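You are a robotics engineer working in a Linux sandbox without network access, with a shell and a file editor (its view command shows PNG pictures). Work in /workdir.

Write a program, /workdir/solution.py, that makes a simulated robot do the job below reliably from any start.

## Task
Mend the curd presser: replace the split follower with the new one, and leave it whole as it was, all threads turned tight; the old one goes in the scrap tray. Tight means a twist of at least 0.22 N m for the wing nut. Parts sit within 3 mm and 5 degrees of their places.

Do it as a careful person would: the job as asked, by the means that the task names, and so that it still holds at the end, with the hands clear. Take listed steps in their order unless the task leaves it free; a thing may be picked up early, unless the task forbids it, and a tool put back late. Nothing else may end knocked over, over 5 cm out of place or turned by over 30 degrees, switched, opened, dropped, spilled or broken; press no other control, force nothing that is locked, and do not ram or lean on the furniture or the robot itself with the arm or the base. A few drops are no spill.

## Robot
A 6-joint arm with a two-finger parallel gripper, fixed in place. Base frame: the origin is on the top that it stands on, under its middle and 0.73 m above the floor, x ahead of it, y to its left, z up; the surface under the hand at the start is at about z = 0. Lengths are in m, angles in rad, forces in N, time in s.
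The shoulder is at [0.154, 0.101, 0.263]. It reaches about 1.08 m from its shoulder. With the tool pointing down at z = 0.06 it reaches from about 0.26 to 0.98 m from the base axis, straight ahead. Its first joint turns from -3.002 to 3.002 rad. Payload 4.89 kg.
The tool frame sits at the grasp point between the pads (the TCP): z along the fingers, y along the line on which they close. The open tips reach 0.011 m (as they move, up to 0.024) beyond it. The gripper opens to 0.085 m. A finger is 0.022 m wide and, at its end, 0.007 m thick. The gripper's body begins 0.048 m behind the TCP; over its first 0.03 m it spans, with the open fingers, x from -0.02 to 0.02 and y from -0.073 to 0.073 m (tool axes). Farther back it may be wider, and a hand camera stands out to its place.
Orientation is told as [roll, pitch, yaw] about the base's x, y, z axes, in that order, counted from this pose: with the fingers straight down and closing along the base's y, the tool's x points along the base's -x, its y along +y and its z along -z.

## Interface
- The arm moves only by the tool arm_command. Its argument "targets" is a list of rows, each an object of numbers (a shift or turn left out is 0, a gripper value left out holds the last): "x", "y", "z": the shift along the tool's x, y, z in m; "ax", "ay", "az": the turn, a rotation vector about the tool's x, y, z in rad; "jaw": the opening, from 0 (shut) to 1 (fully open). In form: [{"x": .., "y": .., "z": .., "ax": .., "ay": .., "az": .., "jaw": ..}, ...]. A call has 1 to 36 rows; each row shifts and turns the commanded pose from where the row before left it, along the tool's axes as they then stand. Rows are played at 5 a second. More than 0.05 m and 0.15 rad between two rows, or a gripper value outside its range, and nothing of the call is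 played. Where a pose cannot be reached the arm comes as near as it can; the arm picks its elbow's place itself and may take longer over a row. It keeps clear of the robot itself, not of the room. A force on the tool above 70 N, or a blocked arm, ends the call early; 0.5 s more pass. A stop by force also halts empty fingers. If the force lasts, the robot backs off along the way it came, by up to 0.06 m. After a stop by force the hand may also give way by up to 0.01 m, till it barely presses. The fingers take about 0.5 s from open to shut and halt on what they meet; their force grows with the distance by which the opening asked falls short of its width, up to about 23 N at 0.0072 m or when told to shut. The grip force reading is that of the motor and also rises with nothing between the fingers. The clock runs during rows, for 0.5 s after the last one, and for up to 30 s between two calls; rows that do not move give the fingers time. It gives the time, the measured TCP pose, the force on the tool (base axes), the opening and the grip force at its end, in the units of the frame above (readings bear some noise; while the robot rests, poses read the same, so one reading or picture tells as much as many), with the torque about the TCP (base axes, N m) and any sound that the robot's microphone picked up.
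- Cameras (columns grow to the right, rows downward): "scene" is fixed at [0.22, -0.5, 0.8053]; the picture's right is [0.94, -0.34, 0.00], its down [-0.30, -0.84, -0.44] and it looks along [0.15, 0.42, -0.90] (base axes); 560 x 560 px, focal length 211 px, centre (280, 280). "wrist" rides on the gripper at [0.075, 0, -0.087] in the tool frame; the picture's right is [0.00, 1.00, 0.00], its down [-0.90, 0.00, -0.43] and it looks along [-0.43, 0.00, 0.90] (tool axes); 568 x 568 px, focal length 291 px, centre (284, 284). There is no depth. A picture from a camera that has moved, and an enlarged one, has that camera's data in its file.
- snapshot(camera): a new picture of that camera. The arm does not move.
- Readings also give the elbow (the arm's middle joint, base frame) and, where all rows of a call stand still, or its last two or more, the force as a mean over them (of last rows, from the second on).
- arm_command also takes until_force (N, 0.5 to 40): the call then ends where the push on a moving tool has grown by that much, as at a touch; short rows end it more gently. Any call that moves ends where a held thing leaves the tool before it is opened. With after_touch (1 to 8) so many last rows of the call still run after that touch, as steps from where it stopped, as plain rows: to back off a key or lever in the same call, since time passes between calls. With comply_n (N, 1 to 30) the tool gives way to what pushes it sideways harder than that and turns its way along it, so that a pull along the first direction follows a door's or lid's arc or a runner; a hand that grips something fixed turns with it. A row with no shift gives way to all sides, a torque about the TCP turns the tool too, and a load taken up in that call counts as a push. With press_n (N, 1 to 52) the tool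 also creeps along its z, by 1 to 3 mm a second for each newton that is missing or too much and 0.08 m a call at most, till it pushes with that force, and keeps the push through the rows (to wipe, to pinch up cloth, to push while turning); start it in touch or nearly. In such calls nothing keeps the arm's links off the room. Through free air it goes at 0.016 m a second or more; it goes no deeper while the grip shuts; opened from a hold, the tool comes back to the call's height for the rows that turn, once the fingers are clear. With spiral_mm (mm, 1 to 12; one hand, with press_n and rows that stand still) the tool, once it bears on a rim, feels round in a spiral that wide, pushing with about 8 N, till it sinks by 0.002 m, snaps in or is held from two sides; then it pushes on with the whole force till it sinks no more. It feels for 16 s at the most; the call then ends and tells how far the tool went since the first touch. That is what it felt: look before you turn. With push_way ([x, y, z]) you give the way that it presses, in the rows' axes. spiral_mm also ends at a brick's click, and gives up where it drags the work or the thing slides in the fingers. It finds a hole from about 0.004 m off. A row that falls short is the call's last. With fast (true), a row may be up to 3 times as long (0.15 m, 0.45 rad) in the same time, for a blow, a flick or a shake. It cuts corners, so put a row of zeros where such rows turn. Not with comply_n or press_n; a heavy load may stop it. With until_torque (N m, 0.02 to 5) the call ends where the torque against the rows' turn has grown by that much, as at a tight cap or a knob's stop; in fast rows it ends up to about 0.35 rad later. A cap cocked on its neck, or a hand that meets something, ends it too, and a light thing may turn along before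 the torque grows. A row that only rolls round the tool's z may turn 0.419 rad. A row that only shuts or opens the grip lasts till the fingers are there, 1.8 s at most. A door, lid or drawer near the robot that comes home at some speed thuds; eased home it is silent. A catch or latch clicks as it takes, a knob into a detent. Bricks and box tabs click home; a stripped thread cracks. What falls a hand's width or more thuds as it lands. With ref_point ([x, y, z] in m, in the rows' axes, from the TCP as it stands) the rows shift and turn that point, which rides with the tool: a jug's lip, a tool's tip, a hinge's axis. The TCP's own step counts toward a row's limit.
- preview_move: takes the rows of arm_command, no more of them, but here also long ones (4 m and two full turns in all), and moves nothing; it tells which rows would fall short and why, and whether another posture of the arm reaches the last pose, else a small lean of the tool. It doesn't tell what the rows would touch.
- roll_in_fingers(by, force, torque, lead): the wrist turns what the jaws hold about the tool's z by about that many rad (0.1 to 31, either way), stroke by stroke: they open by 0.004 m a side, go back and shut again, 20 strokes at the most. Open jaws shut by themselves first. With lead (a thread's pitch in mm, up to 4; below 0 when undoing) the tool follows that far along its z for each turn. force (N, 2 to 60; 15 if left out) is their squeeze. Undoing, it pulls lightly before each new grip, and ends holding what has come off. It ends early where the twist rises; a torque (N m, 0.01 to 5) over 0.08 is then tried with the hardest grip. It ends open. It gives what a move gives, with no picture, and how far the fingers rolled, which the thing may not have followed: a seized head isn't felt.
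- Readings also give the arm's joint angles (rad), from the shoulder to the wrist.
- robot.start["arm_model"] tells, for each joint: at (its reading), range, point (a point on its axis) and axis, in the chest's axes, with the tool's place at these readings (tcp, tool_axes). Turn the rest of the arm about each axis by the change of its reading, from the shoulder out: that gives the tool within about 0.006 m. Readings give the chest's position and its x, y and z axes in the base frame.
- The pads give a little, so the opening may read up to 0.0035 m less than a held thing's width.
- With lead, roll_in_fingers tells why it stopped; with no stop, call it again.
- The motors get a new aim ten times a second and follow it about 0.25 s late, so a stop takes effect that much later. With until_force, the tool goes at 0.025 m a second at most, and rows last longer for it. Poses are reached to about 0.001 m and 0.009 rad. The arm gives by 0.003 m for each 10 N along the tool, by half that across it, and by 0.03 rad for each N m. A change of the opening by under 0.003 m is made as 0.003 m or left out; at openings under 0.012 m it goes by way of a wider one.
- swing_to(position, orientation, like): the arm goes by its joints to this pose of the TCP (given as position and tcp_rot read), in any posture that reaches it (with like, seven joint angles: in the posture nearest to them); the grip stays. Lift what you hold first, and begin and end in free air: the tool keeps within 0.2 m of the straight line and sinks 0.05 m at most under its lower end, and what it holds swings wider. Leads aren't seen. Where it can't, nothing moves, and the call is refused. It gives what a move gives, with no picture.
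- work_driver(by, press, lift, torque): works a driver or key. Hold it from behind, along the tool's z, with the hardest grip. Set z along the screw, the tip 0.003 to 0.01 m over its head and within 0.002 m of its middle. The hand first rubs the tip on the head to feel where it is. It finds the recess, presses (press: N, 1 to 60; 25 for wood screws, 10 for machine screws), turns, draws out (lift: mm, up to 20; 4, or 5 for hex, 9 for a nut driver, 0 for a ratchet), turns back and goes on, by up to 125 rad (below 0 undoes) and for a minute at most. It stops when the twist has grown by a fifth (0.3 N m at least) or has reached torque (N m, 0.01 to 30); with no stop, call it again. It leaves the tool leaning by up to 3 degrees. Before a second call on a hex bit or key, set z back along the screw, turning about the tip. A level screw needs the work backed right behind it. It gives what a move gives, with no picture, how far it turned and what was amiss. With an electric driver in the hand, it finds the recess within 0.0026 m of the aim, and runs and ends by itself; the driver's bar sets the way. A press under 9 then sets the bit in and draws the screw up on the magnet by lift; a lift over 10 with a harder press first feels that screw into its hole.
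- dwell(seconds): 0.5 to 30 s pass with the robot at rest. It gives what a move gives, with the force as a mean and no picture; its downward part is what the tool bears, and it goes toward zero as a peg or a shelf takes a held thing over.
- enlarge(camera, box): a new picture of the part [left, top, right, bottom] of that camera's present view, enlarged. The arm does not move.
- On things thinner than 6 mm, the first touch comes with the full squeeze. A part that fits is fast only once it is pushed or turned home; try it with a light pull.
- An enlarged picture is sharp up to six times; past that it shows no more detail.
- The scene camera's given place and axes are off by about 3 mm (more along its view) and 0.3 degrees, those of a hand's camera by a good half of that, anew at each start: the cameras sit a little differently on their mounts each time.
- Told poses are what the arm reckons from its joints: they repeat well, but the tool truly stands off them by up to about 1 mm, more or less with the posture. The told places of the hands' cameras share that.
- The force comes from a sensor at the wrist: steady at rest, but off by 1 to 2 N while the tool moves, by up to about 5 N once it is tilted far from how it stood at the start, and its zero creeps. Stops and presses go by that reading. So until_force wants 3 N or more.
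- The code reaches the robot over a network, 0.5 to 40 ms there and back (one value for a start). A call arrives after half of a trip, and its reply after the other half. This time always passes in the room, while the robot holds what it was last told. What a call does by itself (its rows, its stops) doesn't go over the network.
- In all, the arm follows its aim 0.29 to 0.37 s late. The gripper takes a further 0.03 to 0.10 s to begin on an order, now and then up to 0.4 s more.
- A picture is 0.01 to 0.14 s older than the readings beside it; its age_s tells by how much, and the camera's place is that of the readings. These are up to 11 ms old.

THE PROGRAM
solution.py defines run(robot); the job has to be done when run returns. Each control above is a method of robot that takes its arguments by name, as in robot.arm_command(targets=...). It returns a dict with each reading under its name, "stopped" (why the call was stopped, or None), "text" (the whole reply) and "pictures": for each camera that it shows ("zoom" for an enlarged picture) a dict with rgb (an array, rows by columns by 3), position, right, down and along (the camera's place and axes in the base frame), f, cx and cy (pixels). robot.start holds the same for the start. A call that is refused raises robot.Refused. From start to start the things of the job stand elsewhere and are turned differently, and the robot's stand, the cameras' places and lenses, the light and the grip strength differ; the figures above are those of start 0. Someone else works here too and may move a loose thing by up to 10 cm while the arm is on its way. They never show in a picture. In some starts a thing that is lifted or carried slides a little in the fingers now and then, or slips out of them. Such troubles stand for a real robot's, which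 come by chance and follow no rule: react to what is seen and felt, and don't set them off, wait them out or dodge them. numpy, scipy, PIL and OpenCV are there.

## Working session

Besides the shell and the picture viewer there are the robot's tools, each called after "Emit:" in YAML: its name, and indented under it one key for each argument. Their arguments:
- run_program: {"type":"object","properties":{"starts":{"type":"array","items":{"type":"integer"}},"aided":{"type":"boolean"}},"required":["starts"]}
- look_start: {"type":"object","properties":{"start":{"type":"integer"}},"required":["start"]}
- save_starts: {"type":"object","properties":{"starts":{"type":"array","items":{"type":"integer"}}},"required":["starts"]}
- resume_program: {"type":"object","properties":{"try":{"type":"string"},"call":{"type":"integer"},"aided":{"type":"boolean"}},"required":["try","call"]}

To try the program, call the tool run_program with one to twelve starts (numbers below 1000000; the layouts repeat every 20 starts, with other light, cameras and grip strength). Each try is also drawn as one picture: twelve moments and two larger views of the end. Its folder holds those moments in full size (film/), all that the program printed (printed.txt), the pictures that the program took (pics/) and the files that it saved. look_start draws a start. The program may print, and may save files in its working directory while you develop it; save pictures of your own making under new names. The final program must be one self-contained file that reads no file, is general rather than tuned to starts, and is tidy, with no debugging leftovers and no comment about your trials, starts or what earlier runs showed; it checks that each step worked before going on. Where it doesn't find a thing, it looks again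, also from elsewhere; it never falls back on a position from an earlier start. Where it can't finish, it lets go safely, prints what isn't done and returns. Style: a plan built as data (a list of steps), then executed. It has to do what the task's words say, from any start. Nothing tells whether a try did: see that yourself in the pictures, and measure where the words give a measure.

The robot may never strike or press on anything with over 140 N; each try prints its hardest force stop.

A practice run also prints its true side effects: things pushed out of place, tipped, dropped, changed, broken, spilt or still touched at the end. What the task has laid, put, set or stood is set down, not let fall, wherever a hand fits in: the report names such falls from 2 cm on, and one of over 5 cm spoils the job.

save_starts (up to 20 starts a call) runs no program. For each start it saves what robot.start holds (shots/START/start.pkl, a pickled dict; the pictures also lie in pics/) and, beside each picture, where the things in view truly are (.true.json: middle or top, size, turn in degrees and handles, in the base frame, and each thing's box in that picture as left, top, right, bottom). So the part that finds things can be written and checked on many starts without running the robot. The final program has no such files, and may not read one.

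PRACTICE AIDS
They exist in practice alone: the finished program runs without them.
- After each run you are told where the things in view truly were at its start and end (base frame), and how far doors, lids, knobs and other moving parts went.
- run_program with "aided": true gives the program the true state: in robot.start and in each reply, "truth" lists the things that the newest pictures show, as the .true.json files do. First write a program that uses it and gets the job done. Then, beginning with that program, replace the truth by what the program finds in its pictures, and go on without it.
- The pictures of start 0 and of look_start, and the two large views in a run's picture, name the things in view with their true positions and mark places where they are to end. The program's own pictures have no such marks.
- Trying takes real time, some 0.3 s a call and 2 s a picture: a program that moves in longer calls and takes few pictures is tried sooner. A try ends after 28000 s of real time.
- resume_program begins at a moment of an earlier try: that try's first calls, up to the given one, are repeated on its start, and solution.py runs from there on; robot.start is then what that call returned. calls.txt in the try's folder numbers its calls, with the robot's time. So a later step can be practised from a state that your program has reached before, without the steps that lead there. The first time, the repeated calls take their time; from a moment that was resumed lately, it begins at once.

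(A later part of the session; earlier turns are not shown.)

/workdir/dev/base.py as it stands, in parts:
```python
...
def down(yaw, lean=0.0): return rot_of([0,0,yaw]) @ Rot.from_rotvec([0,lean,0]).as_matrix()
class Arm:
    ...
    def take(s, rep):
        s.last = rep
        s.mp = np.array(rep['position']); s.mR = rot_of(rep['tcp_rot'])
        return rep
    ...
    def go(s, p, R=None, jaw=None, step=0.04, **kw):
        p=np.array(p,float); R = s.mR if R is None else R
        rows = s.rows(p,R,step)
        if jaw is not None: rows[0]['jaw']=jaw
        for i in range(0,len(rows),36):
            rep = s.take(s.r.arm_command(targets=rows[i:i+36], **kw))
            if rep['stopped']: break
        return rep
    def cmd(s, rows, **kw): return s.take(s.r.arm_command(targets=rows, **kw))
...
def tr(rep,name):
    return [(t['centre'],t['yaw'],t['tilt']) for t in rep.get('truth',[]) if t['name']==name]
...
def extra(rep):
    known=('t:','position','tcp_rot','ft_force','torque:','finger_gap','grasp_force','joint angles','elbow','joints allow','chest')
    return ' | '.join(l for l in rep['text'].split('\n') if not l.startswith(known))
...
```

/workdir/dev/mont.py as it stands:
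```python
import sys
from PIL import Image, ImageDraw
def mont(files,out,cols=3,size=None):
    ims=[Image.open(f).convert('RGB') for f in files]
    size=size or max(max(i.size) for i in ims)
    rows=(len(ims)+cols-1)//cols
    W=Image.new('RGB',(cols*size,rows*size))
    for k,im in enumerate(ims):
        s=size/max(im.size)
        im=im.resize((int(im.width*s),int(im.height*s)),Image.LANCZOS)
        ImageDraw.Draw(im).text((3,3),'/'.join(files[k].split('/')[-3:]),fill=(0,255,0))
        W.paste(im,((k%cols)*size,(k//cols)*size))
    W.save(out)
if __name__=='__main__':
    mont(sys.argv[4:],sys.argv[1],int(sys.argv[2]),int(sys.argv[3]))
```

View /tmp/m.png

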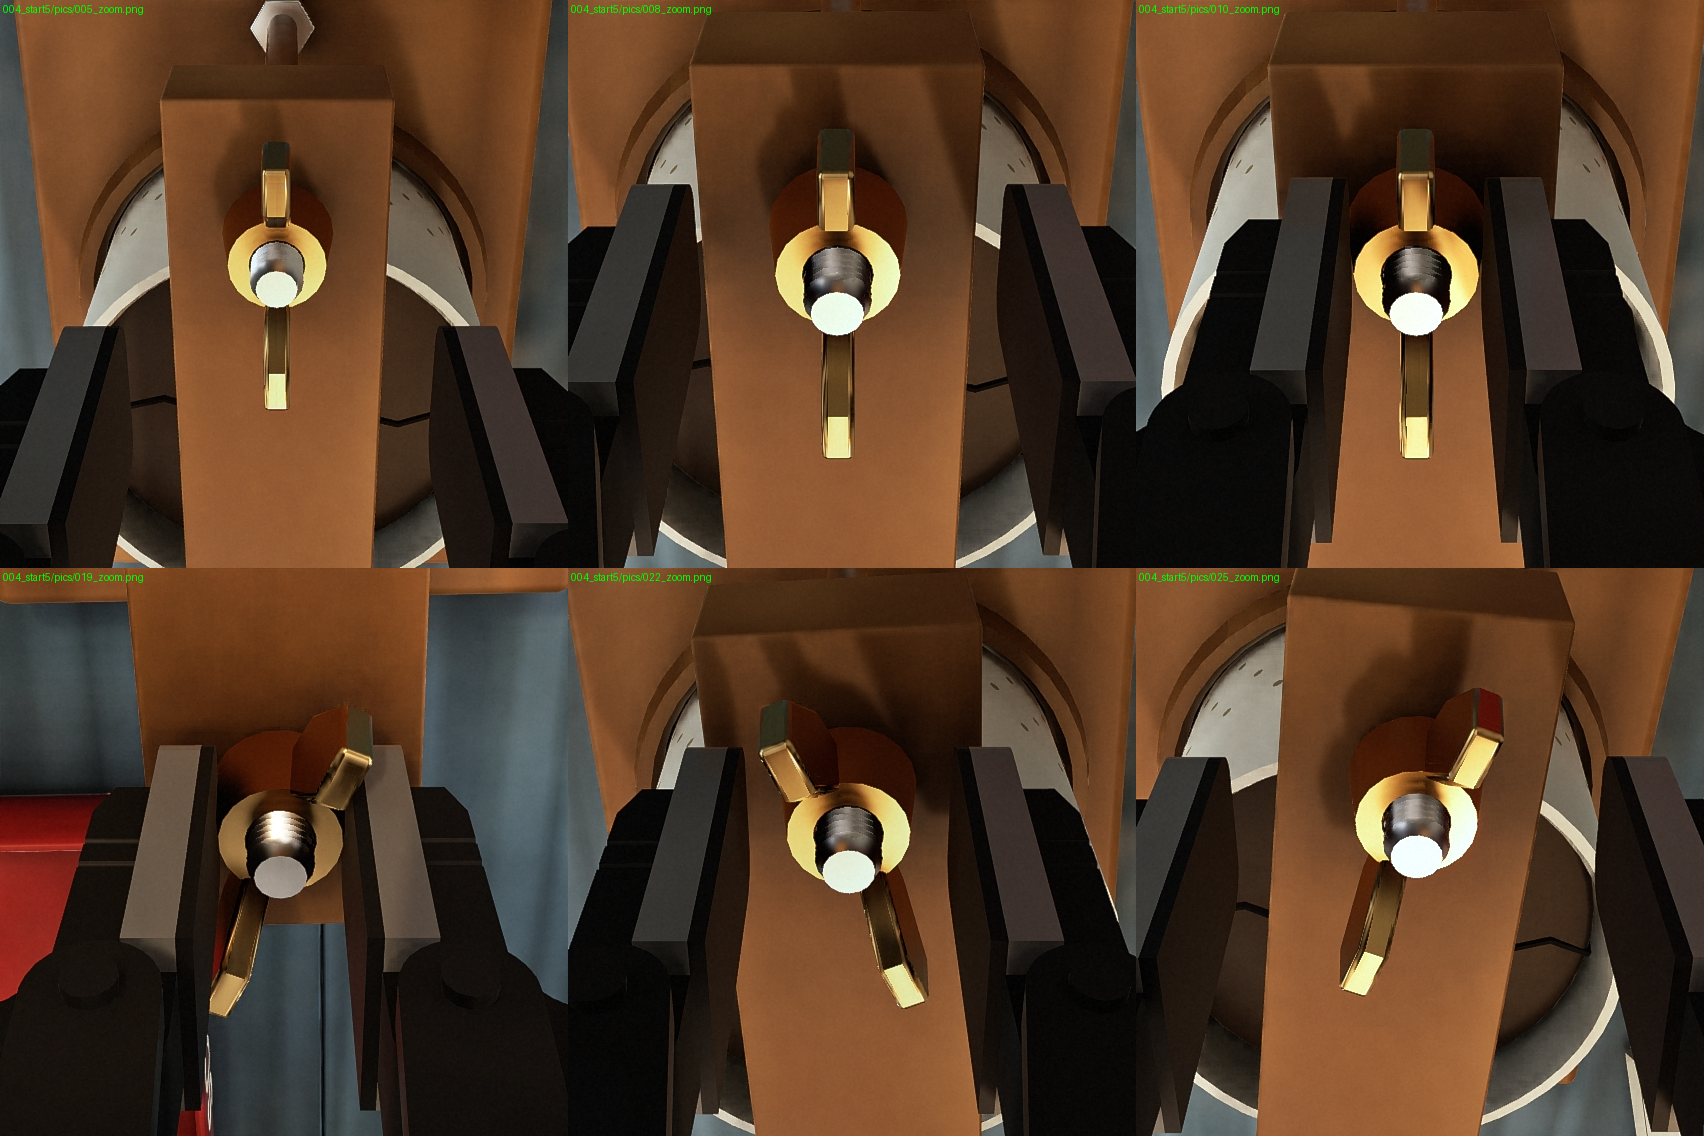

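```bash
cd /workdir; cat >> dev/base.py <<'EOF'
def sh(tag,rep,more=''):
    p=np.array(rep['position'])*1000; r=np.array(rep['tcp_rot'])*1000
    print(f"{tag} t{rep['t']} p {p[0]:.1f} {p[1]:.1f} {p[2]:.1f} r {r[0]:.0f} {r[1]:.0f} {r[2]:.0f} F{rep['ft_force']} T{rep['torque']} g{rep['finger_gap']*1000:.1f}/{rep['grasp_force']}",rep['stopped'] or '',extra(rep),more)
EOF
cat dev/base.py > solution.py; cat >> solution.py <<'EOF'
def run(robot):
    a=Arm(robot)
    n=np.array([0.3,-0.435,0])
    a.go(n+[0,0,0.30], down(-math.pi/2))
    sh('above',a.go(n+[0,0,0.22], down(-math.pi/2),jaw=0.7))
    for k in range(3): sh('zero',a.cmd([{'x':0}]))
    for k in range(4): sh('y+.3',a.cmd([{'y':0.0003}]))
    for k in range(4): sh('y-.3',a.cmd([{'y':-0.0003}]))
    for k in range(2):
        sh('z+10',a.cmd([{'z':0.01}]))
        sh('z-10',a.cmd([{'z':-0.01}]))
    for k in range(2):
        sh('az-',a.cmd([{'az':-0.38}]*8))
        sh('az+',a.cmd([{'az':0.38}]*8))
    sh('dwell',a.take(robot.dwell(seconds=1)))
    Y=-math.pi/2-0.2
    sh('down',a.go(n+[0,0,0.182], down(Y),step=0.01))
    for k in range(16):
        sh('stroke',a.cmd([{'jaw':0}]+[{'az':-math.pi/8,'z':-0.000625/8*0}]*8+[{'x':0}]*2))
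        if k%2==1:
            r=robot.enlarge(camera='wrist', box=[204,260,364,420]); print(tr(r,'wing nut'))
        a.cmd([{'jaw':0.65}]+[{'az':math.pi/8}]*8+[{'z':-0.000625}])
EOF
```

```text
(no output)
```

Emit:
run_program:
  starts: [5]
  aided: true

```text
start 5: the program ran to its end; ended at 130 s after 63 calls; force stops 0; side effects: none; picture: runs/005_start5/film.png
truly, at the start (base frame, m): curd mould middle [0.3, -0.52, 0.062], turned -90.0 degrees; new follower middle [0.217, -0.822, 0.033], turned -50.0 degrees; cross bar middle [0.3, -0.52, 0.147], turned -90.0 degrees; wing nut middle [0.3, -0.435, 0.166], turned -90.0 degrees; wing nut middle [0.3, -0.605, 0.166], turned -90.0 degrees; split follower middle [0.3, -0.52, 0.105], turned -90.0 degrees; scrap top [0.405, -0.25, 0.004], turned -90.0 degrees; scrap tray middle [0.405, -0.25, 0.015], turned -90.0 degrees
truly, at the end (base frame, m): curd mould middle [0.3, -0.52, 0.062], turned -90.0 degrees; new follower middle [0.217, -0.822, 0.033], turned -50.0 degrees; cross bar middle [0.3, -0.52, 0.147], turned -90.0 degrees; wing nut middle [0.3, -0.435, 0.174], turned -123.0 degrees; wing nut middle [0.3, -0.605, 0.166], turned -90.0 degrees; split follower middle [0.3, -0.52, 0.105], turned -90.0 degrees; scrap top [0.405, -0.25, 0.004], turned -90.0 degrees; scrap tray middle [0.405, -0.25, 0.015], turned -90.0 degrees
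 -434.9 183.3 r 0 -2 1372 F[-4.1, 0.6, 2.5] T[0.15, 0.1, -0.04] g16.8/40.0  mean force: [-4.19, 0.73, 2.63] 
[([0.3, -0.435, 0.168], -125.0, 0), ([0.3, -0.605, 0.166], -90.0, 0)]
stroke t44.0 p 299.3 -434.8 183.7 r -2 2 1368 F[-5.1, 0.2, 2.8] T[0.07, 0.01, -0.02] g16.8/39.8  mean force: [-5.28, 0.22, 3.07] 
stroke t50.5 p 299.4 -434.7 184.7 r -2 -2 1369 F[-5.4, 0.8, 2.7] T[0.05, -0.03, -0.01] g16.8/39.1  mean force: [-5.42, 0.66, 2.8] 
[([0.3, -0.435, 0.169], -125.0, 0), ([0.3, -0.605, 0.166], -90.0, 0)]
stroke t56.9 p 299.5 -434.9 185.0 r 2 -3 1372 F[-4.3, -0.1, 0.3] T[0.09, -0.04, -0.03] g16.8/40.1  mean force: [-4.17, -0.04, 0.16] 
stroke t63.3 p 299.5 -434.7 185.6 r 3 0 1375 F[-4.2, 0.5, 2.8] T[0.15, -0.03, -0.02] g16.8/39.4  mean force: [-3.37, 0.73, 2.51] 
[([0.3, -0.435, 0.17], -124.0, 0), ([0.3, -0.605, 0.166], -90.0, 0)]
stroke t69.6 p 299.5 -434.8 186.5 r 0 4 1368 F[-3.5, 0.9, 3.0] T[0.08, 0.09, -0.01] g16.4/39.7  mean force: [-3.81, 1.01, 3.09] 
stroke t76.2 p 299.7 -434.6 186.9 r 2 -3 1375 F[-4.5, 0.4, 2.5] T[0.13, -0.01, -0.04] g16.4/40.0  mean force: [-4.4, 0.57, 2.56] 
[([0.3, -0.435, 0.171], -124.0, 0), ([0.3, -0.605, 0.166], -90.0, 0)]
stroke t82.7 p 299.5 -434.8 187.6 r -2 -2 1370 F[-4.5, 0.2, 2.6] T[0.11, 0.07, -0.01] g16.4/39.6  mean force: [-4.87, 0.43, 2.56] 
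stroke t89.5 p 299.5 -434.7 187.7 r 2 -4 1370 F[-3.9, 0.9, 2.8] T[0.04, 0.03, -0.02] g16.4/40.1  mean force: [-4.0, 0.75, 2.13] 
[([0.3, -0.435, 0.173], -124.0, 0), ([0.3, -0.605, 0.166], -90.0, 0)]
stroke t96.1 p 299.4 -434.7 188.3 r -2 -2 1373 F[-4.6, -0.2, 0.1] T[0.04, -0.01, -0.02] g16.8/40.3  mean force: [-4.66, -0.16, 0.2] 
stroke t102.5 p 299.5 -434.9 188.6 r 2 -3 1368 F[-3.6, 0.0, -0.1] T[0.11, 0.01, -0.04] g16.8/40.0  mean force: [-3.73, 0.07, -0.04] 
[([0.3, -0.435, 0.174], -124.0, 0), ([0.3, -0.605, 0.166], -90.0, 0)]
stroke t109.2 p 299.7 -435.0 189.8 r -2 -2 1375 F[-1.1, 0.3, 3.1] T[0.1, 0.03, 0.0] g16.8/39.7  mean force: [-1.2, 0.14, 2.87] 
stroke t115.2 p 299.7 -435.0 189.6 r 2 -2 1377 F[0.1, -0.2, -0.5] T[0.03, 0.03, 0.02] g16.4/39.7  mean force: [-0.11, 0.15, -0.29] 
[([0.3, -0.435, 0.174], -124.0, 0), ([0.3, -0.605, 0.166], -90.0, 0)]
stroke t121.4 p 300.0 -434.9 190.5 r 2 -3 1372 F[0.2, -0.4, -0.4] T[0.07, 0.02, 0.01] g16.4/39.2  mean force: [0.14, -0.38, -0.24] 
stroke t127.4 p 299.7 -435.1 191.5 r -2 -3 1379 F[-0.3, -0.1, 2.7] T[0.12, 0.05, 0.02] g16.4/39.4  mean force: [-0.66, 0.11, 2.7] 
[([0.3, -0.435, 0.174], -123.0, 0), ([0.3, -0.605, 0.166], -90.0, 0)]
```

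```bash
cd /workdir; cat runs/005_start5/printed.txt;  P=runs/005_start5/pics; python3 dev/mont.py /tmp/m.png 4 400 $P/*zoom.png
```

```text
above t4.0 p 300.1 -435.4 219.8 r 0 -7 -1566 F[0.4, -0.1, 0.4] T[0.0, 0.05, 0.03] g59.2/0.1   
zero t4.8 p 300.2 -434.6 219.5 r 0 -7 -1564 F[-0.5, 0.1, -0.1] T[-0.02, -0.07, 0.03] g59.2/0.0  mean force: [-0.46, 0.16, -0.02] 
zero t5.6 p 300.2 -434.6 219.5 r 0 -7 -1564 F[-0.3, 0.1, 0.1] T[-0.01, -0.05, 0.02] g59.2/0.0  mean force: [-0.45, 0.17, -0.04] 
zero t6.4 p 300.2 -434.6 219.5 r 0 -7 -1564 F[-0.4, 0.3, -0.2] T[-0.05, -0.06, 0.02] g59.2/0.0  mean force: [-0.44, 0.14, -0.01] 
y+.3 t7.2 p 300.2 -434.6 219.5 r 0 -7 -1564 F[-0.4, 0.3, -0.1] T[-0.04, -0.06, 0.03] g59.2/0.1   
y+.3 t8.0 p 300.2 -434.6 219.5 r 0 -7 -1564 F[-0.4, 0.2, 0.0] T[-0.03, -0.06, 0.02] g59.2/0.1   
y+.3 t8.8 p 301.0 -434.6 219.6 r 0 -7 -1564 F[0.0, -0.2, 0.0] T[0.01, -0.01, 0.02] g59.2/0.1   
y+.3 t9.6 p 301.0 -434.6 219.6 r 0 -7 -1564 F[0.0, -0.1, 0.0] T[-0.01, -0.01, 0.02] g59.2/0.1   
y-.3 t10.4 p 301.0 -434.6 219.6 r 0 -7 -1564 F[0.1, 0.0, -0.2] T[-0.01, 0.0, 0.02] g59.2/0.0   
y-.3 t11.2 p 301.0 -434.6 219.6 r 0 -7 -1564 F[0.0, -0.3, -0.1] T[0.03, -0.01, 0.03] g59.2/0.0   
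y-.3 t12.0 p 300.0 -434.7 219.4 r 0 -7 -1564 F[-0.3, -0.2, -0.2] T[0.02, -0.05, 0.02] g59.2/0.0   
y-.3 t12.8 p 300.0 -434.7 219.5 r 0 -7 -1564 F[0.0, -0.3, 0.0] T[0.04, 0.0, 0.02] g59.2/0.0   
z+10 t13.6 p 300.1 -434.6 210.3 r 0 -7 -1564 F[0.3, -0.6, 0.1] T[0.08, 0.05, 0.02] g59.2/0.0   
z-10 t14.4 p 299.9 -434.7 220.4 r 0 -9 -1564 F[0.2, -0.1, -0.7] T[0.02, 0.04, -0.01] g59.2/0.1   
z+10 t15.2 p 300.2 -435.1 209.8 r 0 -7 -1564 F[0.4, -0.5, 0.8] T[0.07, 0.06, 0.02] g59.2/0.0   
z-10 t16.0 p 299.9 -435.0 220.0 r 0 -7 -1564 F[-0.6, -0.3, 0.0] T[0.05, -0.09, 0.0] g59.2/0.0   
az- t18.2 p 300.0 -435.1 219.7 r -1 7 1479 F[0.1, -0.6, -0.7] T[0.09, 0.01, 0.01] g59.2/0.0   
az+ t20.4 p 299.8 -435.2 219.6 r -3 -5 -1569 F[0.5, -0.6, 0.0] T[0.09, 0.08, 0.01] g59.2/0.1   
az- t22.6 p 300.0 -435.4 220.4 r 0 5 1479 F[0.3, 0.1, -0.1] T[-0.01, 0.04, 0.01] g59.2/0.1   
az+ t24.8 p 299.9 -435.4 219.8 r -2 -5 -1573 F[0.1, -0.3, -0.4] T[0.04, 0.01, 0.03] g59.2/0.0   
dwell t26.4 p 299.8 -435.4 219.9 r -2 -5 -1569 F[-0.2, -0.8, -0.2] T[0.11, -0.04, 0.03] g59.2/0.1  mean force: [0.05, -0.54, -0.34] 
down t27.8 p 300.1 -434.9 181.4 r -3 -4 -1765 F[0.3, 0.2, 0.3] T[-0.04, 0.03, 0.01] g59.2/0.1   
stroke t31.0 p 299.5 -434.8 181.8 r 0 0 1372 F[-4.3, 0.4, 0.5] T[0.03, 0.08, 0.0] g16.8/39.5  mean force: [-4.52, 0.13, 0.49] 
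stroke t37.4 p 299.5 -434.9 183.3 r 0 -2 1372 F[-4.1, 0.6, 2.5] T[0.15, 0.1, -0.04] g16.8/40.0  mean force: [-4.19, 0.73, 2.63] 
[([0.3, -0.435, 0.168], -125.0, 0), ([0.3, -0.605, 0.166], -90.0, 0)]
stroke t44.0 p 299.3 -434.8 183.7 r -2 2 1368 F[-5.1, 0.2, 2.8] T[0.07, 0.01, -0.02] g16.8/39.8  mean force: [-5.28, 0.22, 3.07] 
stroke t50.5 p 299.4 -434.7 184.7 r -2 -2 1369 F[-5.4, 0.8, 2.7] T[0.05, -0.03, -0.01] g16.8/39.1  mean force: [-5.42, 0.66, 2.8] 
[([0.3, -0.435, 0.169], -125.0, 0), ([0.3, -0.605, 0.166], -90.0, 0)]
stroke t56.9 p 299.5 -434.9 185.0 r 2 -3 1372 F[-4.3, -0.1, 0.3] T[0.09, -0.04, -0.03] g16.8/40.1  mean force: [-4.17, -0.04, 0.16] 
stroke t63.3 p 299.5 -434.7 185.6 r 3 0 1375 F[-4.2, 0.5, 2.8] T[0.15, -0.03, -0.02] g16.8/39.4  mean force: [-3.37, 0.73, 2.51] 
[([0.3, -0.435, 0.17], -124.0, 0), ([0.3, -0.605, 0.166], -90.0, 0)]
stroke t69.6 p 299.5 -434.8 186.5 r 0 4 1368 F[-3.5, 0.9, 3.0] T[0.08, 0.09, -0.01] g16.4/39.7  mean force: [-3.81, 1.01, 3.09] 
stroke t76.2 p 299.7 -434.6 186.9 r 2 -3 1375 F[-4.5, 0.4, 2.5] T[0.13, -0.01, -0.04] g16.4/40.0  mean force: [-4.4, 0.57, 2.56] 
[([0.3, -0.435, 0.171], -124.0, 0), ([0.3, -0.605, 0.166], -90.0, 0)]
stroke t82.7 p 299.5 -434.8 187.6 r -2 -2 1370 F[-4.5, 0.2, 2.6] T[0.11, 0.07, -0.01] g16.4/39.6  mean force: [-4.87, 0.43, 2.56] 
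stroke t89.5 p 299.5 -434.7 187.7 r 2 -4 1370 F[-3.9, 0.9, 2.8] T[0.04, 0.03, -0.02] g16.4/40.1  mean force: [-4.0, 0.75, 2.13] 
[([0.3, -0.435, 0.173], -124.0, 0), ([0.3, -0.605, 0.166], -90.0, 0)]
stroke t96.1 p 299.4 -434.7 188.3 r -2 -2 1373 F[-4.6, -0.2, 0.1] T[0.04, -0.01, -0.02] g16.8/40.3  mean force: [-4.66, -0.16, 0.2] 
stroke t102.5 p 299.5 -434.9 188.6 r 2 -3 1368 F[-3.6, 0.0, -0.1] T[0.11, 0.01, -0.04] g16.8/40.0  mean force: [-3.73, 0.07, -0.04] 
[([0.3, -0.435, 0.174], -124.0, 0), ([0.3, -0.605, 0.166], -90.0, 0)]
stroke t109.2 p 299.7 -435.0 189.8 r -2 -2 1375 F[-1.1, 0.3, 3.1] T[0.1, 0.03, 0.0] g16.8/39.7  mean force: [-1.2, 0.14, 2.87] 
stroke t115.2 p 299.7 -435.0 189.6 r 2 -2 1377 F[0.1, -0.2, -0.5] T[0.03, 0.03, 0.02] g16.4/39.7  mean force: [-0.11, 0.15, -0.29] 
[([0.3, -0.435, 0.174], -124.0, 0), ([0.3, -0.605, 0.166], -90.0, 0)]
stroke t121.4 p 300.0 -434.9 190.5 r 2 -3 1372 F[0.2, -0.4, -0.4] T[0.07, 0.02, 0.01] g16.4/39.2  mean force: [0.14, -0.38, -0.24] 
stroke t127.4 p 299.7 -435.1 191.5 r -2 -3 1379 F[-0.3, -0.1, 2.7] T[0.12, 0.05, 0.02] g16.4/39.4  mean force: [-0.66, 0.11, 2.7] 
[([0.3, -0.435, 0.174], -123.0, 0), ([0.3, -0.605, 0.166], -90.0, 0)]
```

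View /tmp/m.png

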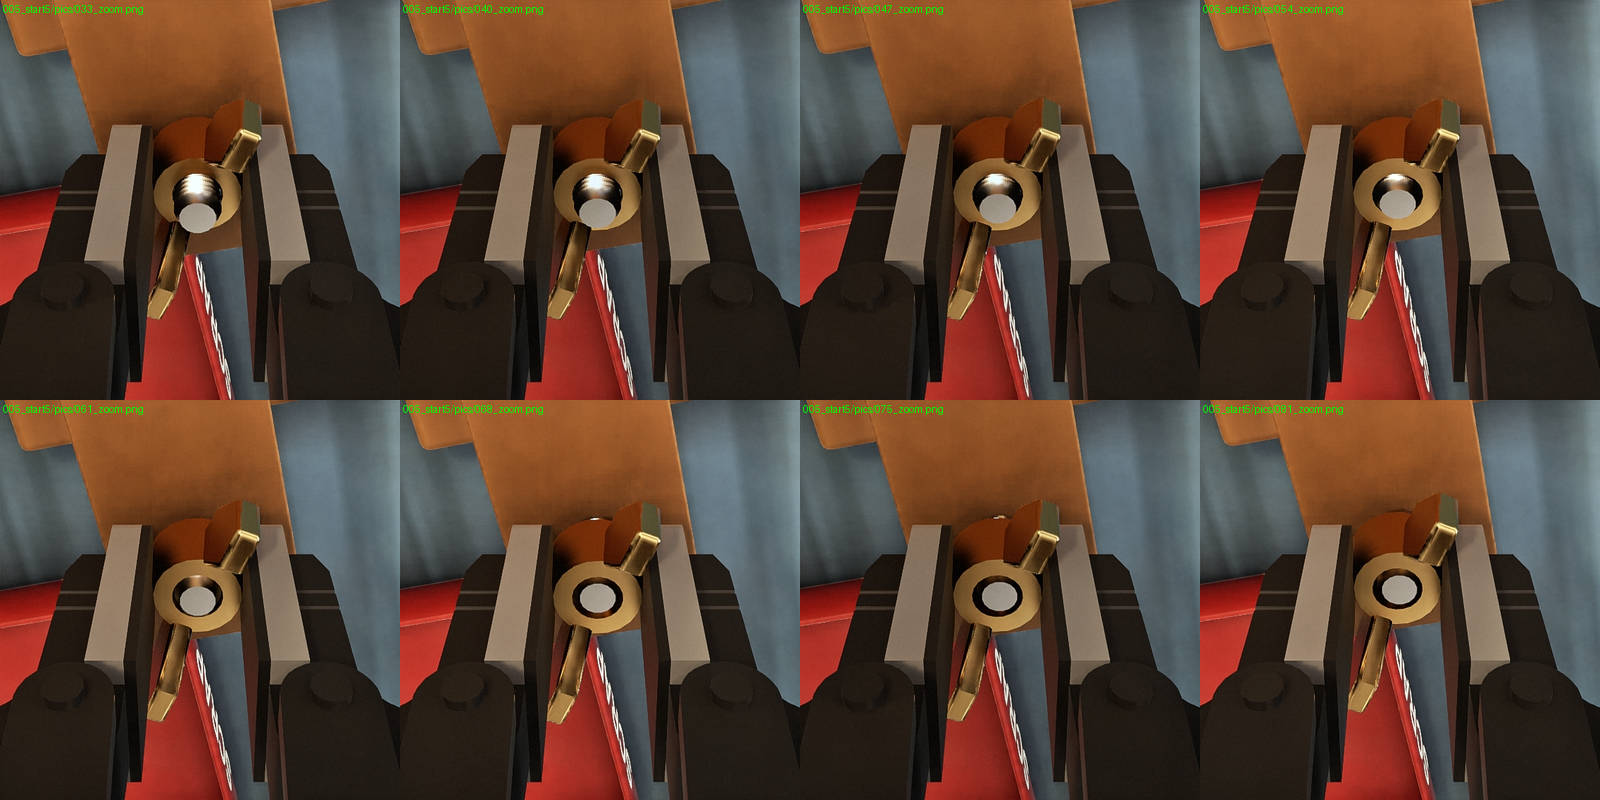

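```bash
cd /workdir; cat > dev/base.py <<'EOF'
import math, pickle
import numpy as np
from scipy.spatial.transform import Rotation as Rot
PI=math.pi
R0 = np.diag([-1.0, 1.0, -1.0])
def rot_of(rpy): return Rot.from_euler('xyz', rpy).as_matrix() @ R0
def down(yaw, lean=0.0): return rot_of([0,0,yaw]) @ Rot.from_rotvec([0,lean,0]).as_matrix()
class Arm:
    def __init__(s, robot):
        s.r = robot; s.yaw=None; s.take(robot.start); s.sync()
    def take(s, rep):
        s.last = rep
        s.mp = np.array(rep['position']); s.mR = rot_of(rep['tcp_rot'])
        return rep
    def sync(s):
        s.p=s.mp.copy(); s.R=s.mR.copy()
        j=s.last['joint angles']; y=s.last['tcp_rot'][2]; ref=j[0]-j[6]
        s.yaw=ref+(y-ref+PI)%(2*PI)-PI
    def cmd(s, rows, **kw):
        rep=s.take(s.r.arm_command(targets=rows, **kw))
        for r in rows:
            s.p=s.p+s.R@np.array([r.get(k,0) for k in 'xyz'])
            s.R=s.R@Rot.from_rotvec([r.get(k,0) for k in ('ax','ay','az')]).as_matrix()
            s.yaw-=r.get('az',0)
        if rep['stopped'] or 'press_n' in kw or 'comply_n' in kw: s.sync()
        return rep
    def go(s, p, yaw=None, lean=0, jaw=None, step=0.04, **kw):
        p=np.array(p,float); yaw=s.yaw if yaw is None else yaw
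        E=Rot.from_matrix(down(s.yaw).T@s.R).as_rotvec(); E1=np.array([0,lean,0.])
        n=max(1,math.ceil(max(np.linalg.norm(p-s.p)/step,(abs(yaw-s.yaw)+np.linalg.norm(E1-E))/0.14)))
        rows=[];pc,Rc=s.p,s.R
        for i in range(1,n+1):
            f=i/n; pn=s.p+(p-s.p)*f; Rn=down(s.yaw+(yaw-s.yaw)*f)@Rot.from_rotvec(E+(E1-E)*f).as_matrix()
            v=list(Rc.T@(pn-pc))+list(Rot.from_matrix(Rc.T@Rn).as_rotvec())
            rows.append({k:float(x) for k,x in zip(('x','y','z','ax','ay','az'),v)}); pc,Rc=pn,Rn
        if jaw is not None: rows[0]['jaw']=jaw
        for i in range(0,len(rows),36):
            rep = s.cmd(rows[i:i+36], **kw)
            if rep['stopped']: return rep
        s.yaw=yaw
        return rep
    def z(s,z,**kw): return s.go([s.p[0],s.p[1],z],**kw)
def tr(rep,name):
    return [(t['centre'],t['yaw'],t['tilt']) for t in rep.get('truth',[]) if t['name']==name]
def extra(rep):
    known=('t:','position','tcp_rot','ft_force','torque:','finger_gap','grasp_force','joint angles','elbow','joints allow','chest','mean force')
    return ' | '.join(l for l in rep['text'].split('\n') if not l.startswith(known))
def sh(tag,rep,more=''):
    p=np.array(rep['position'])*1000; r=np.array(rep['tcp_rot'])*1000
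    print(f"{tag} t{rep['t']} p {p[0]:.1f} {p[1]:.1f} {p[2]:.1f} r {r[0]:.0f} {r[1]:.0f} {r[2]:.0f} F{rep['ft_force']} T{rep['torque']} g{rep['finger_gap']*1000:.1f}/{rep['grasp_force']}",rep['stopped'] or '',extra(rep),more)
EOF
cat dev/base.py > solution.py; cat >> solution.py <<'EOF'
def run(robot):
    a=Arm(robot)
    def zoom(name,box=[204,260,364,420]):
        r=robot.enlarge(camera='wrist', box=box); print(tr(r,name))
    def snap(name):
        r=robot.snapshot(camera='wrist'); print(tr(r,name))
    n=np.array([0.2995,-0.435,0]); m=np.array([0.2995,-0.605,0])
    a.go(n+[0,0,0.190],-123/180*PI)
    sh('shut',a.cmd([{'jaw':0}]))
    sh('pull',a.z(0.215,step=0.003,until_force=6))
    a.z(0.23); zoom('wing nut')
    a.go([0.13,-0.45,0.23],-PI/2)
    a.z(0.04); sh('set',a.z(0.02,step=0.002,until_force=4))
    sh('open',a.cmd([{'jaw':0.6}])); zoom('wing nut')
    a.z(0.08); zoom('wing nut',[224,210,344,330]); snap('wing nut')
    a.z(0.23)
    Y=-PI/2-0.2
    a.go(m+[0,0,0.23],Y); a.z(0.182,step=0.01)
    for k in range(13):
        rep=a.cmd([{'jaw':0}]+[{'az':-PI/8}]*8+[{'x':0}]+[{'jaw':0.6}]+[{'az':PI/8}]*8+[{'z':-0.000625}])
    sh('strokes',rep)
    a.go(m+[0,0,0.190],-123/180*PI)
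    sh('shut',a.cmd([{'jaw':0}]))
    sh('pull',a.z(0.215,step=0.003,until_force=6))
    a.z(0.23); zoom('wing nut')
    a.go([0.13,-0.55,0.23],-PI/2)
    a.z(0.04); sh('set',a.z(0.02,step=0.002,until_force=4))
    sh('open',a.cmd([{'jaw':0.6}]))
    a.z(0.23)
    c=np.array([0.2995,-0.52,0])
    a.go(c+[0,0,0.23],-PI/2,jaw=0.75); snap('cross bar')
    a.z(0.162,step=0.01); sh('shut',a.cmd([{'jaw':0}])); snap('cross bar')
    sh('pull',a.z(0.205,step=0.003,until_force=8))
    a.z(0.24); snap('cross bar'); zoom('cross bar',[204,20,364,180])
    a.go([0.04,-0.52,0.24]); a.z(0.04); sh('set',a.z(0.01,step=0.002,until_force=4))
    sh('open',a.cmd([{'jaw':0.75}])); a.z(0.12); snap('cross bar'); a.z(0.25)
    a.go(c+[0,0,0.25],0); snap('split follower')
EOF
```

```text
(no output)
```

Emit:
resume_program:
  try: "runs/005_start5"
  call: 63
  aided: true

```text
start 5: the program ran to its end; ended at 255 s after 57 calls; force stops 0; side effects: none; picture: runs/006_start5/film.png
truly, at the start (base frame, m): curd mould middle [0.3, -0.52, 0.062], turned -90.0 degrees; new follower middle [0.217, -0.822, 0.033], turned -50.0 degrees; cross bar middle [0.3, -0.52, 0.147], turned -90.0 degrees; wing nut middle [0.3, -0.435, 0.166], turned -90.0 degrees; wing nut middle [0.3, -0.605, 0.166], turned -90.0 degrees; split follower middle [0.3, -0.52, 0.105], turned -90.0 degrees; scrap top [0.405, -0.25, 0.004], turned -90.0 degrees; scrap tray middle [0.405, -0.25, 0.015], turned -90.0 degrees
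truly, at the end (base frame, m): curd mould middle [0.3, -0.52, 0.062], turned -90.0 degrees; new follower middle [0.217, -0.822, 0.033], turned -50.0 degrees; cross bar middle [0.039, -0.522, 0.009], turned -90.0 degrees; wing nut middle [0.131, -0.451, 0.011], turned -90.0 degrees; wing nut middle [0.131, -0.55, 0.011], turned 89.0 degrees; split follower middle [0.3, -0.52, 0.105], turned -90.0 degrees; scrap top [0.405, -0.25, 0.004], turned -90.0 degrees; scrap tray middle [0.405, -0.25, 0.015], turned -90.0 degrees; leaflet middle [0.547, -0.81, 0.133], turned -73.0 degrees
0), ([0.3, -0.605, 0.166], -90.0, 0)]
set t141.6 p 130.8 -449.7 26.4 r -4 0 -1573 F[0.2, -0.4, 1.2] T[0.13, 0.04, 0.03] g18.0/40.0 stopped in row 9: the force on the tool changed by as much as was asked; the commanded pose now lies on the row's line, as far along as the tool got stopped in row 9: the force on the tool changed by as much as was asked; the commanded pose now lies on the row's line, as far along as the tool got 
open t143.0 p 130.8 -449.7 26.3 r -4 0 -1573 F[0.0, -0.9, 0.6] T[0.15, -0.01, 0.03] g50.8/0.1   
[([0.131, -0.451, 0.011], -90.0, 0), ([0.3, -0.605, 0.166], -90.0, 0)]
[([0.131, -0.451, 0.011], -90.0, 0), ([0.3, -0.605, 0.166], -90.0, 0)]
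[([0.131, -0.451, 0.011], -90.0, 0), ([0.3, -0.605, 0.166], -90.0, 0)]
strokes t218.1 p 299.1 -605.0 190.4 r 2 2 -1768 F[-0.6, -0.4, -0.1] T[0.06, -0.09, 0.01] g50.8/0.0   
shut t220.3 p 299.2 -604.9 190.4 r 0 2 -2147 F[0.1, -0.8, 0.0] T[0.13, 0.01, 0.01] g18.0/39.4   
pull t222.7 p 299.3 -604.9 214.8 r 0 2 -2147 F[0.3, -0.1, -1.1] T[0.02, 0.03, 0.0] g18.0/39.5   
[([0.131, -0.451, 0.011], -90.0, 0), ([0.3, -0.605, 0.214], 56.0, 0)]
set t229.2 p 130.3 -550.4 27.1 r 6 5 -1573 F[-0.1, -0.3, -0.1] T[0.04, -0.03, 0.03] g18.0/39.6 stopped in row 10: the force on the tool changed by as much as was asked; the commanded pose now lies on the row's line, as far along as the tool got stopped in row 10: the force on the tool changed by as much as was asked; the commanded pose now lies on the row's line, as far along as the tool got 
open t230.4 p 130.3 -550.4 27.0 r 6 5 -1573 F[-0.4, -0.2, -0.4] T[0.05, -0.06, 0.03] g50.8/0.0   
[([0.3, -0.52, 0.147], -90.0, 0)]
shut t237.4 p 298.7 -518.1 161.3 r -4 0 -1561 F[0.4, -0.7, -0.4] T[0.11, 0.0, 0.02] g36.0/40.0   
[([0.299, -0.52, 0.147], -90.0, 1)]
pull t241.0 p 299.0 -518.0 205.2 r -5 0 -1561 F[-0.8, -0.9, -1.6] T[0.14, -0.11, 0.01] g36.0/40.3   
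[([0.299, -0.52, 0.226], -90.0, 1)]
[([0.299, -0.52, 0.226], -90.0, 1)]
set t248.3 p 38.8 -519.9 23.3 r -4 0 -1563 F[0.1, 0.2, 0.1] T[-0.11, 0.0, 0.01] g36.0/39.6 stopped in row 11: the force on the tool changed by as much as was asked; the commanded pose now lies on the row's line, as far along as the tool got stopped in row 11: the force on the tool changed by as much as was asked; the commanded pose now lies on the row's line, as far along as the tool got 
open t249.3 p 38.8 -519.9 23.3 r -4 0 -1563 F[0.2, -0.4, -0.6] T[0.07, 0.02, 0.02] g64.0/0.0   
[([0.039, -0.522, 0.009], -90.0, 0)]
[([0.3, -0.52, 0.105], -90.0, 0)]
```

```bash
cd /workdir; ls runs; D=$(ls -d runs/* | tail -1); head -c 1500 $D/printed.txt;  P=$D/pics; ls $P/*.png; python3 dev/mont.py /tmp/m.png 4 480 $(ls $P/*.png | tail -11)
```

```text
002_start1
003_start5
004_start5
005_start5
006_start5
shut t132.7 p 299.8 -434.9 189.5 r -2 -1 -2150 F[0.1, -0.5, 1.3] T[0.08, 0.02, 0.02] g18.0/39.9   
pull t135.1 p 299.6 -434.9 214.9 r -2 -1 -2150 F[0.0, -0.5, -1.0] T[0.06, -0.01, 0.01] g18.0/39.5   
[([0.3, -0.435, 0.214], -123.0, 0), ([0.3, -0.605, 0.166], -90.0, 0)]
set t141.6 p 130.8 -449.7 26.4 r -4 0 -1573 F[0.2, -0.4, 1.2] T[0.13, 0.04, 0.03] g18.0/40.0 stopped in row 9: the force on the tool changed by as much as was asked; the commanded pose now lies on the row's line, as far along as the tool got stopped in row 9: the force on the tool changed by as much as was asked; the commanded pose now lies on the row's line, as far along as the tool got 
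open t143.0 p 130.8 -449.7 26.3 r -4 0 -1573 F[0.0, -0.9, 0.6] T[0.15, -0.01, 0.03] g50.8/0.1   
[([0.131, -0.451, 0.011], -90.0, 0), ([0.3, -0.605, 0.166], -90.0, 0)]
[([0.131, -0.451, 0.011], -90.0, 0), ([0.3, -0.605, 0.166], -90.0, 0)]
[([0.131, -0.451, 0.011], -90.0, 0), ([0.3, -0.605, 0.166], -90.0, 0)]
strokes t218.1 p 299.1 -605.0 190.4 r 2 2 -1768 F[-0.6, -0.4, -0.1] T[0.06, -0.09, 0.01] g50.8/0.0   
shut t220.3 p 299.2 -604.9 190.4 r 0 2 -2147 F[0.1, -0.8, 0.0] T[0.13, 0.01, 0.01] g18.0/39.4   
pull t222.7 p 299.3 -604.9 214.8 r 0 2 -2147 F[0.3, -0.1, -1.1] T[0.02, 0.03, 0.0] g18.0/39.5   
[([0.131, -0.451, 0.011], -90.0, 0), ([0.3, -0.605, 0.214], 56.0, 0)]
set t229.2 p 130.3 -550.4 27.1 r 6 5 -1573 F[-0.1, -0.3, -0.1] T[0.04, -0.03, 0.03] g18.0/39.6 stopped in row 10: the force on the tool changed by as much as was runs/006_start5/pics/089_zoom.png
runs/006_start5/pics/095_zoom.png
runs/006_start5/pics/097_zoom.png
runs/006_start5/pics/098_wrist.png
runs/006_start5/pics/127_zoom.png
runs/006_start5/pics/135_wrist.png
runs/006_start5/pics/138_wrist.png
runs/006_start5/pics/141_wrist.png
runs/006_start5/pics/142_zoom.png
runs/006_start5/pics/149_wrist.png
runs/006_start5/pics/152_wrist.png
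```

View /tmp/m.png

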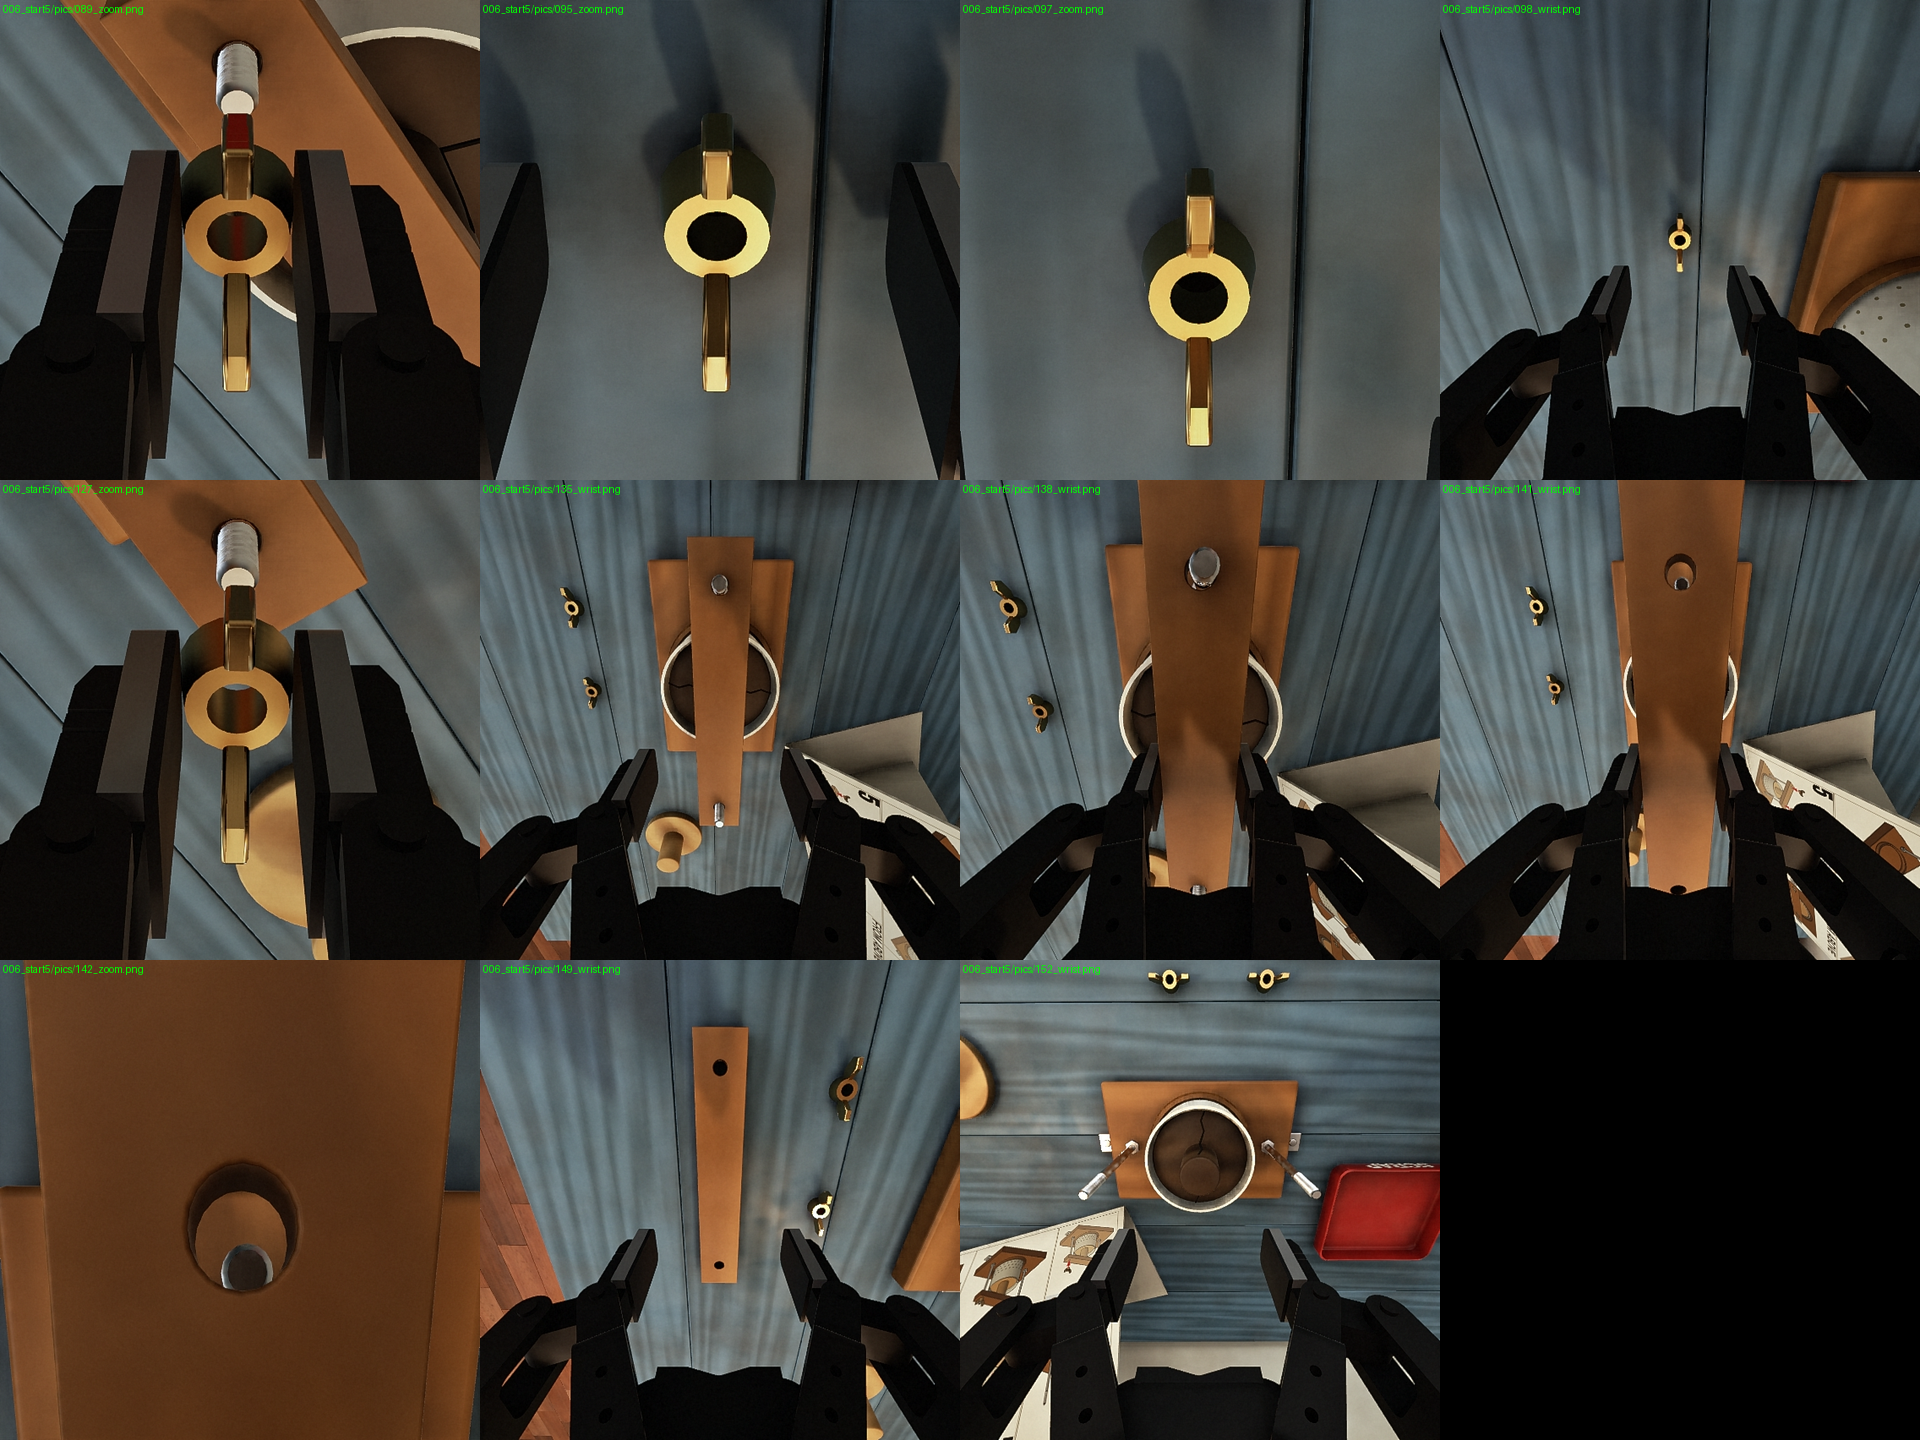

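```bash
cd /workdir; ls runs dev; tail -5 runs/006_start5/calls.txt; wc -l runs/006_start5/calls.txt
cat dev/base.py > solution.py; cat >> solution.py <<'EOF'
def run(robot):
    a=Arm(robot)
    def zoom(name,box=[204,260,364,420]):
        r=robot.enlarge(camera='wrist', box=box); print(tr(r,name))
    def snap(name):
        r=robot.snapshot(camera='wrist'); print(tr(r,name))
    def fix(p,yaw,**kw):
        a.go(p,yaw,**kw); a.sync(); a.go(p,yaw); a.cmd([{'x':0}])
    def s(tag,rep):
        st=rep['stopped']; r=dict(rep); r['stopped']=(st or '')[:40]; r['text']='\n'.join(l for l in rep['text'].split('\n') if 'commanded pose now' not in l); sh(tag,r)
    c=np.array([0.2995,-0.52,0]); f=np.array([0.217,-0.822,0])
    fix(c+[0,0,0.2],0,jaw=0.75); zoom('split follower',[174,160,394,380])
    a.z(0.135,step=0.01); s('shut',a.cmd([{'jaw':0}])); snap('split follower')
    s('pull',a.z(0.18,step=0.004,until_force=10))
    a.z(0.27); snap('split follower')
    a.go([0.405,-0.25,0.27]); snap('scrap tray'); a.z(0.09); s('set',a.z(0.05,step=0.003,until_force=4))
    s('open',a.cmd([{'jaw':0.75}])); a.z(0.2); snap('split follower'); a.z(0.27)
    a.go(c+[0,0,0.27],0); snap('curd mould')
    a.go(f+[0,0,0.27],-1.0); fix(f+[0,0,0.14],-1.0); zoom('new follower',[164,160,404,400])
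    a.z(0.063,step=0.01); s('shut',a.cmd([{'jaw':0}])); snap('new follower')
    a.z(0.27); fix(c+[0,0,0.27],0); snap('new follower'); a.z(0.175)
    s('insert',a.z(0.125,step=0.003,until_force=5))
    s('open',a.cmd([{'jaw':0.75}])); a.z(0.25); snap('new follower')
    b=np.array([0.039,-0.522,0])
    fix(b+[0,0,0.25],-PI/2); fix(b+[0,0,0.08],-PI/2); a.z(0.025,step=0.01); s('shut',a.cmd([{'jaw':0}])); snap('cross bar')
    a.z(0.24); fix(c+[0,0,0.21],-PI/2); snap('cross bar')
    s('insert',a.z(0.15,step=0.003,until_force=6))
    s('open',a.cmd([{'jaw':0.75}])); a.z(0.24); snap('cross bar')
    n0=np.array([0.131,-0.451,0]); n=np.array([0.2995,-0.435,0])
    fix(n0+[0,0,0.24],-PI/2,jaw=0.6); fix(n0+[0,0,0.07],-PI/2); a.z(0.026,step=0.01); s('shut',a.cmd([{'jaw':0}])); zoom('wing nut')
    a.z(0.23); fix(n+[0,0,0.215],1.3); zoom('wing nut')
    s('insert',a.z(0.18,step=0.002,until_force=4)); zoom('wing nut')
EOF
```

```text
dev:
base.py
mont.py

runs:
002_start1
003_start5
004_start5
005_start5
006_start5
116 250.5 s arm_command
117 250.6 s snapshot
118 252.0 s arm_command
119 255.0 s arm_command
120 255.0 s snapshot
120 runs/006_start5/calls.txt
```

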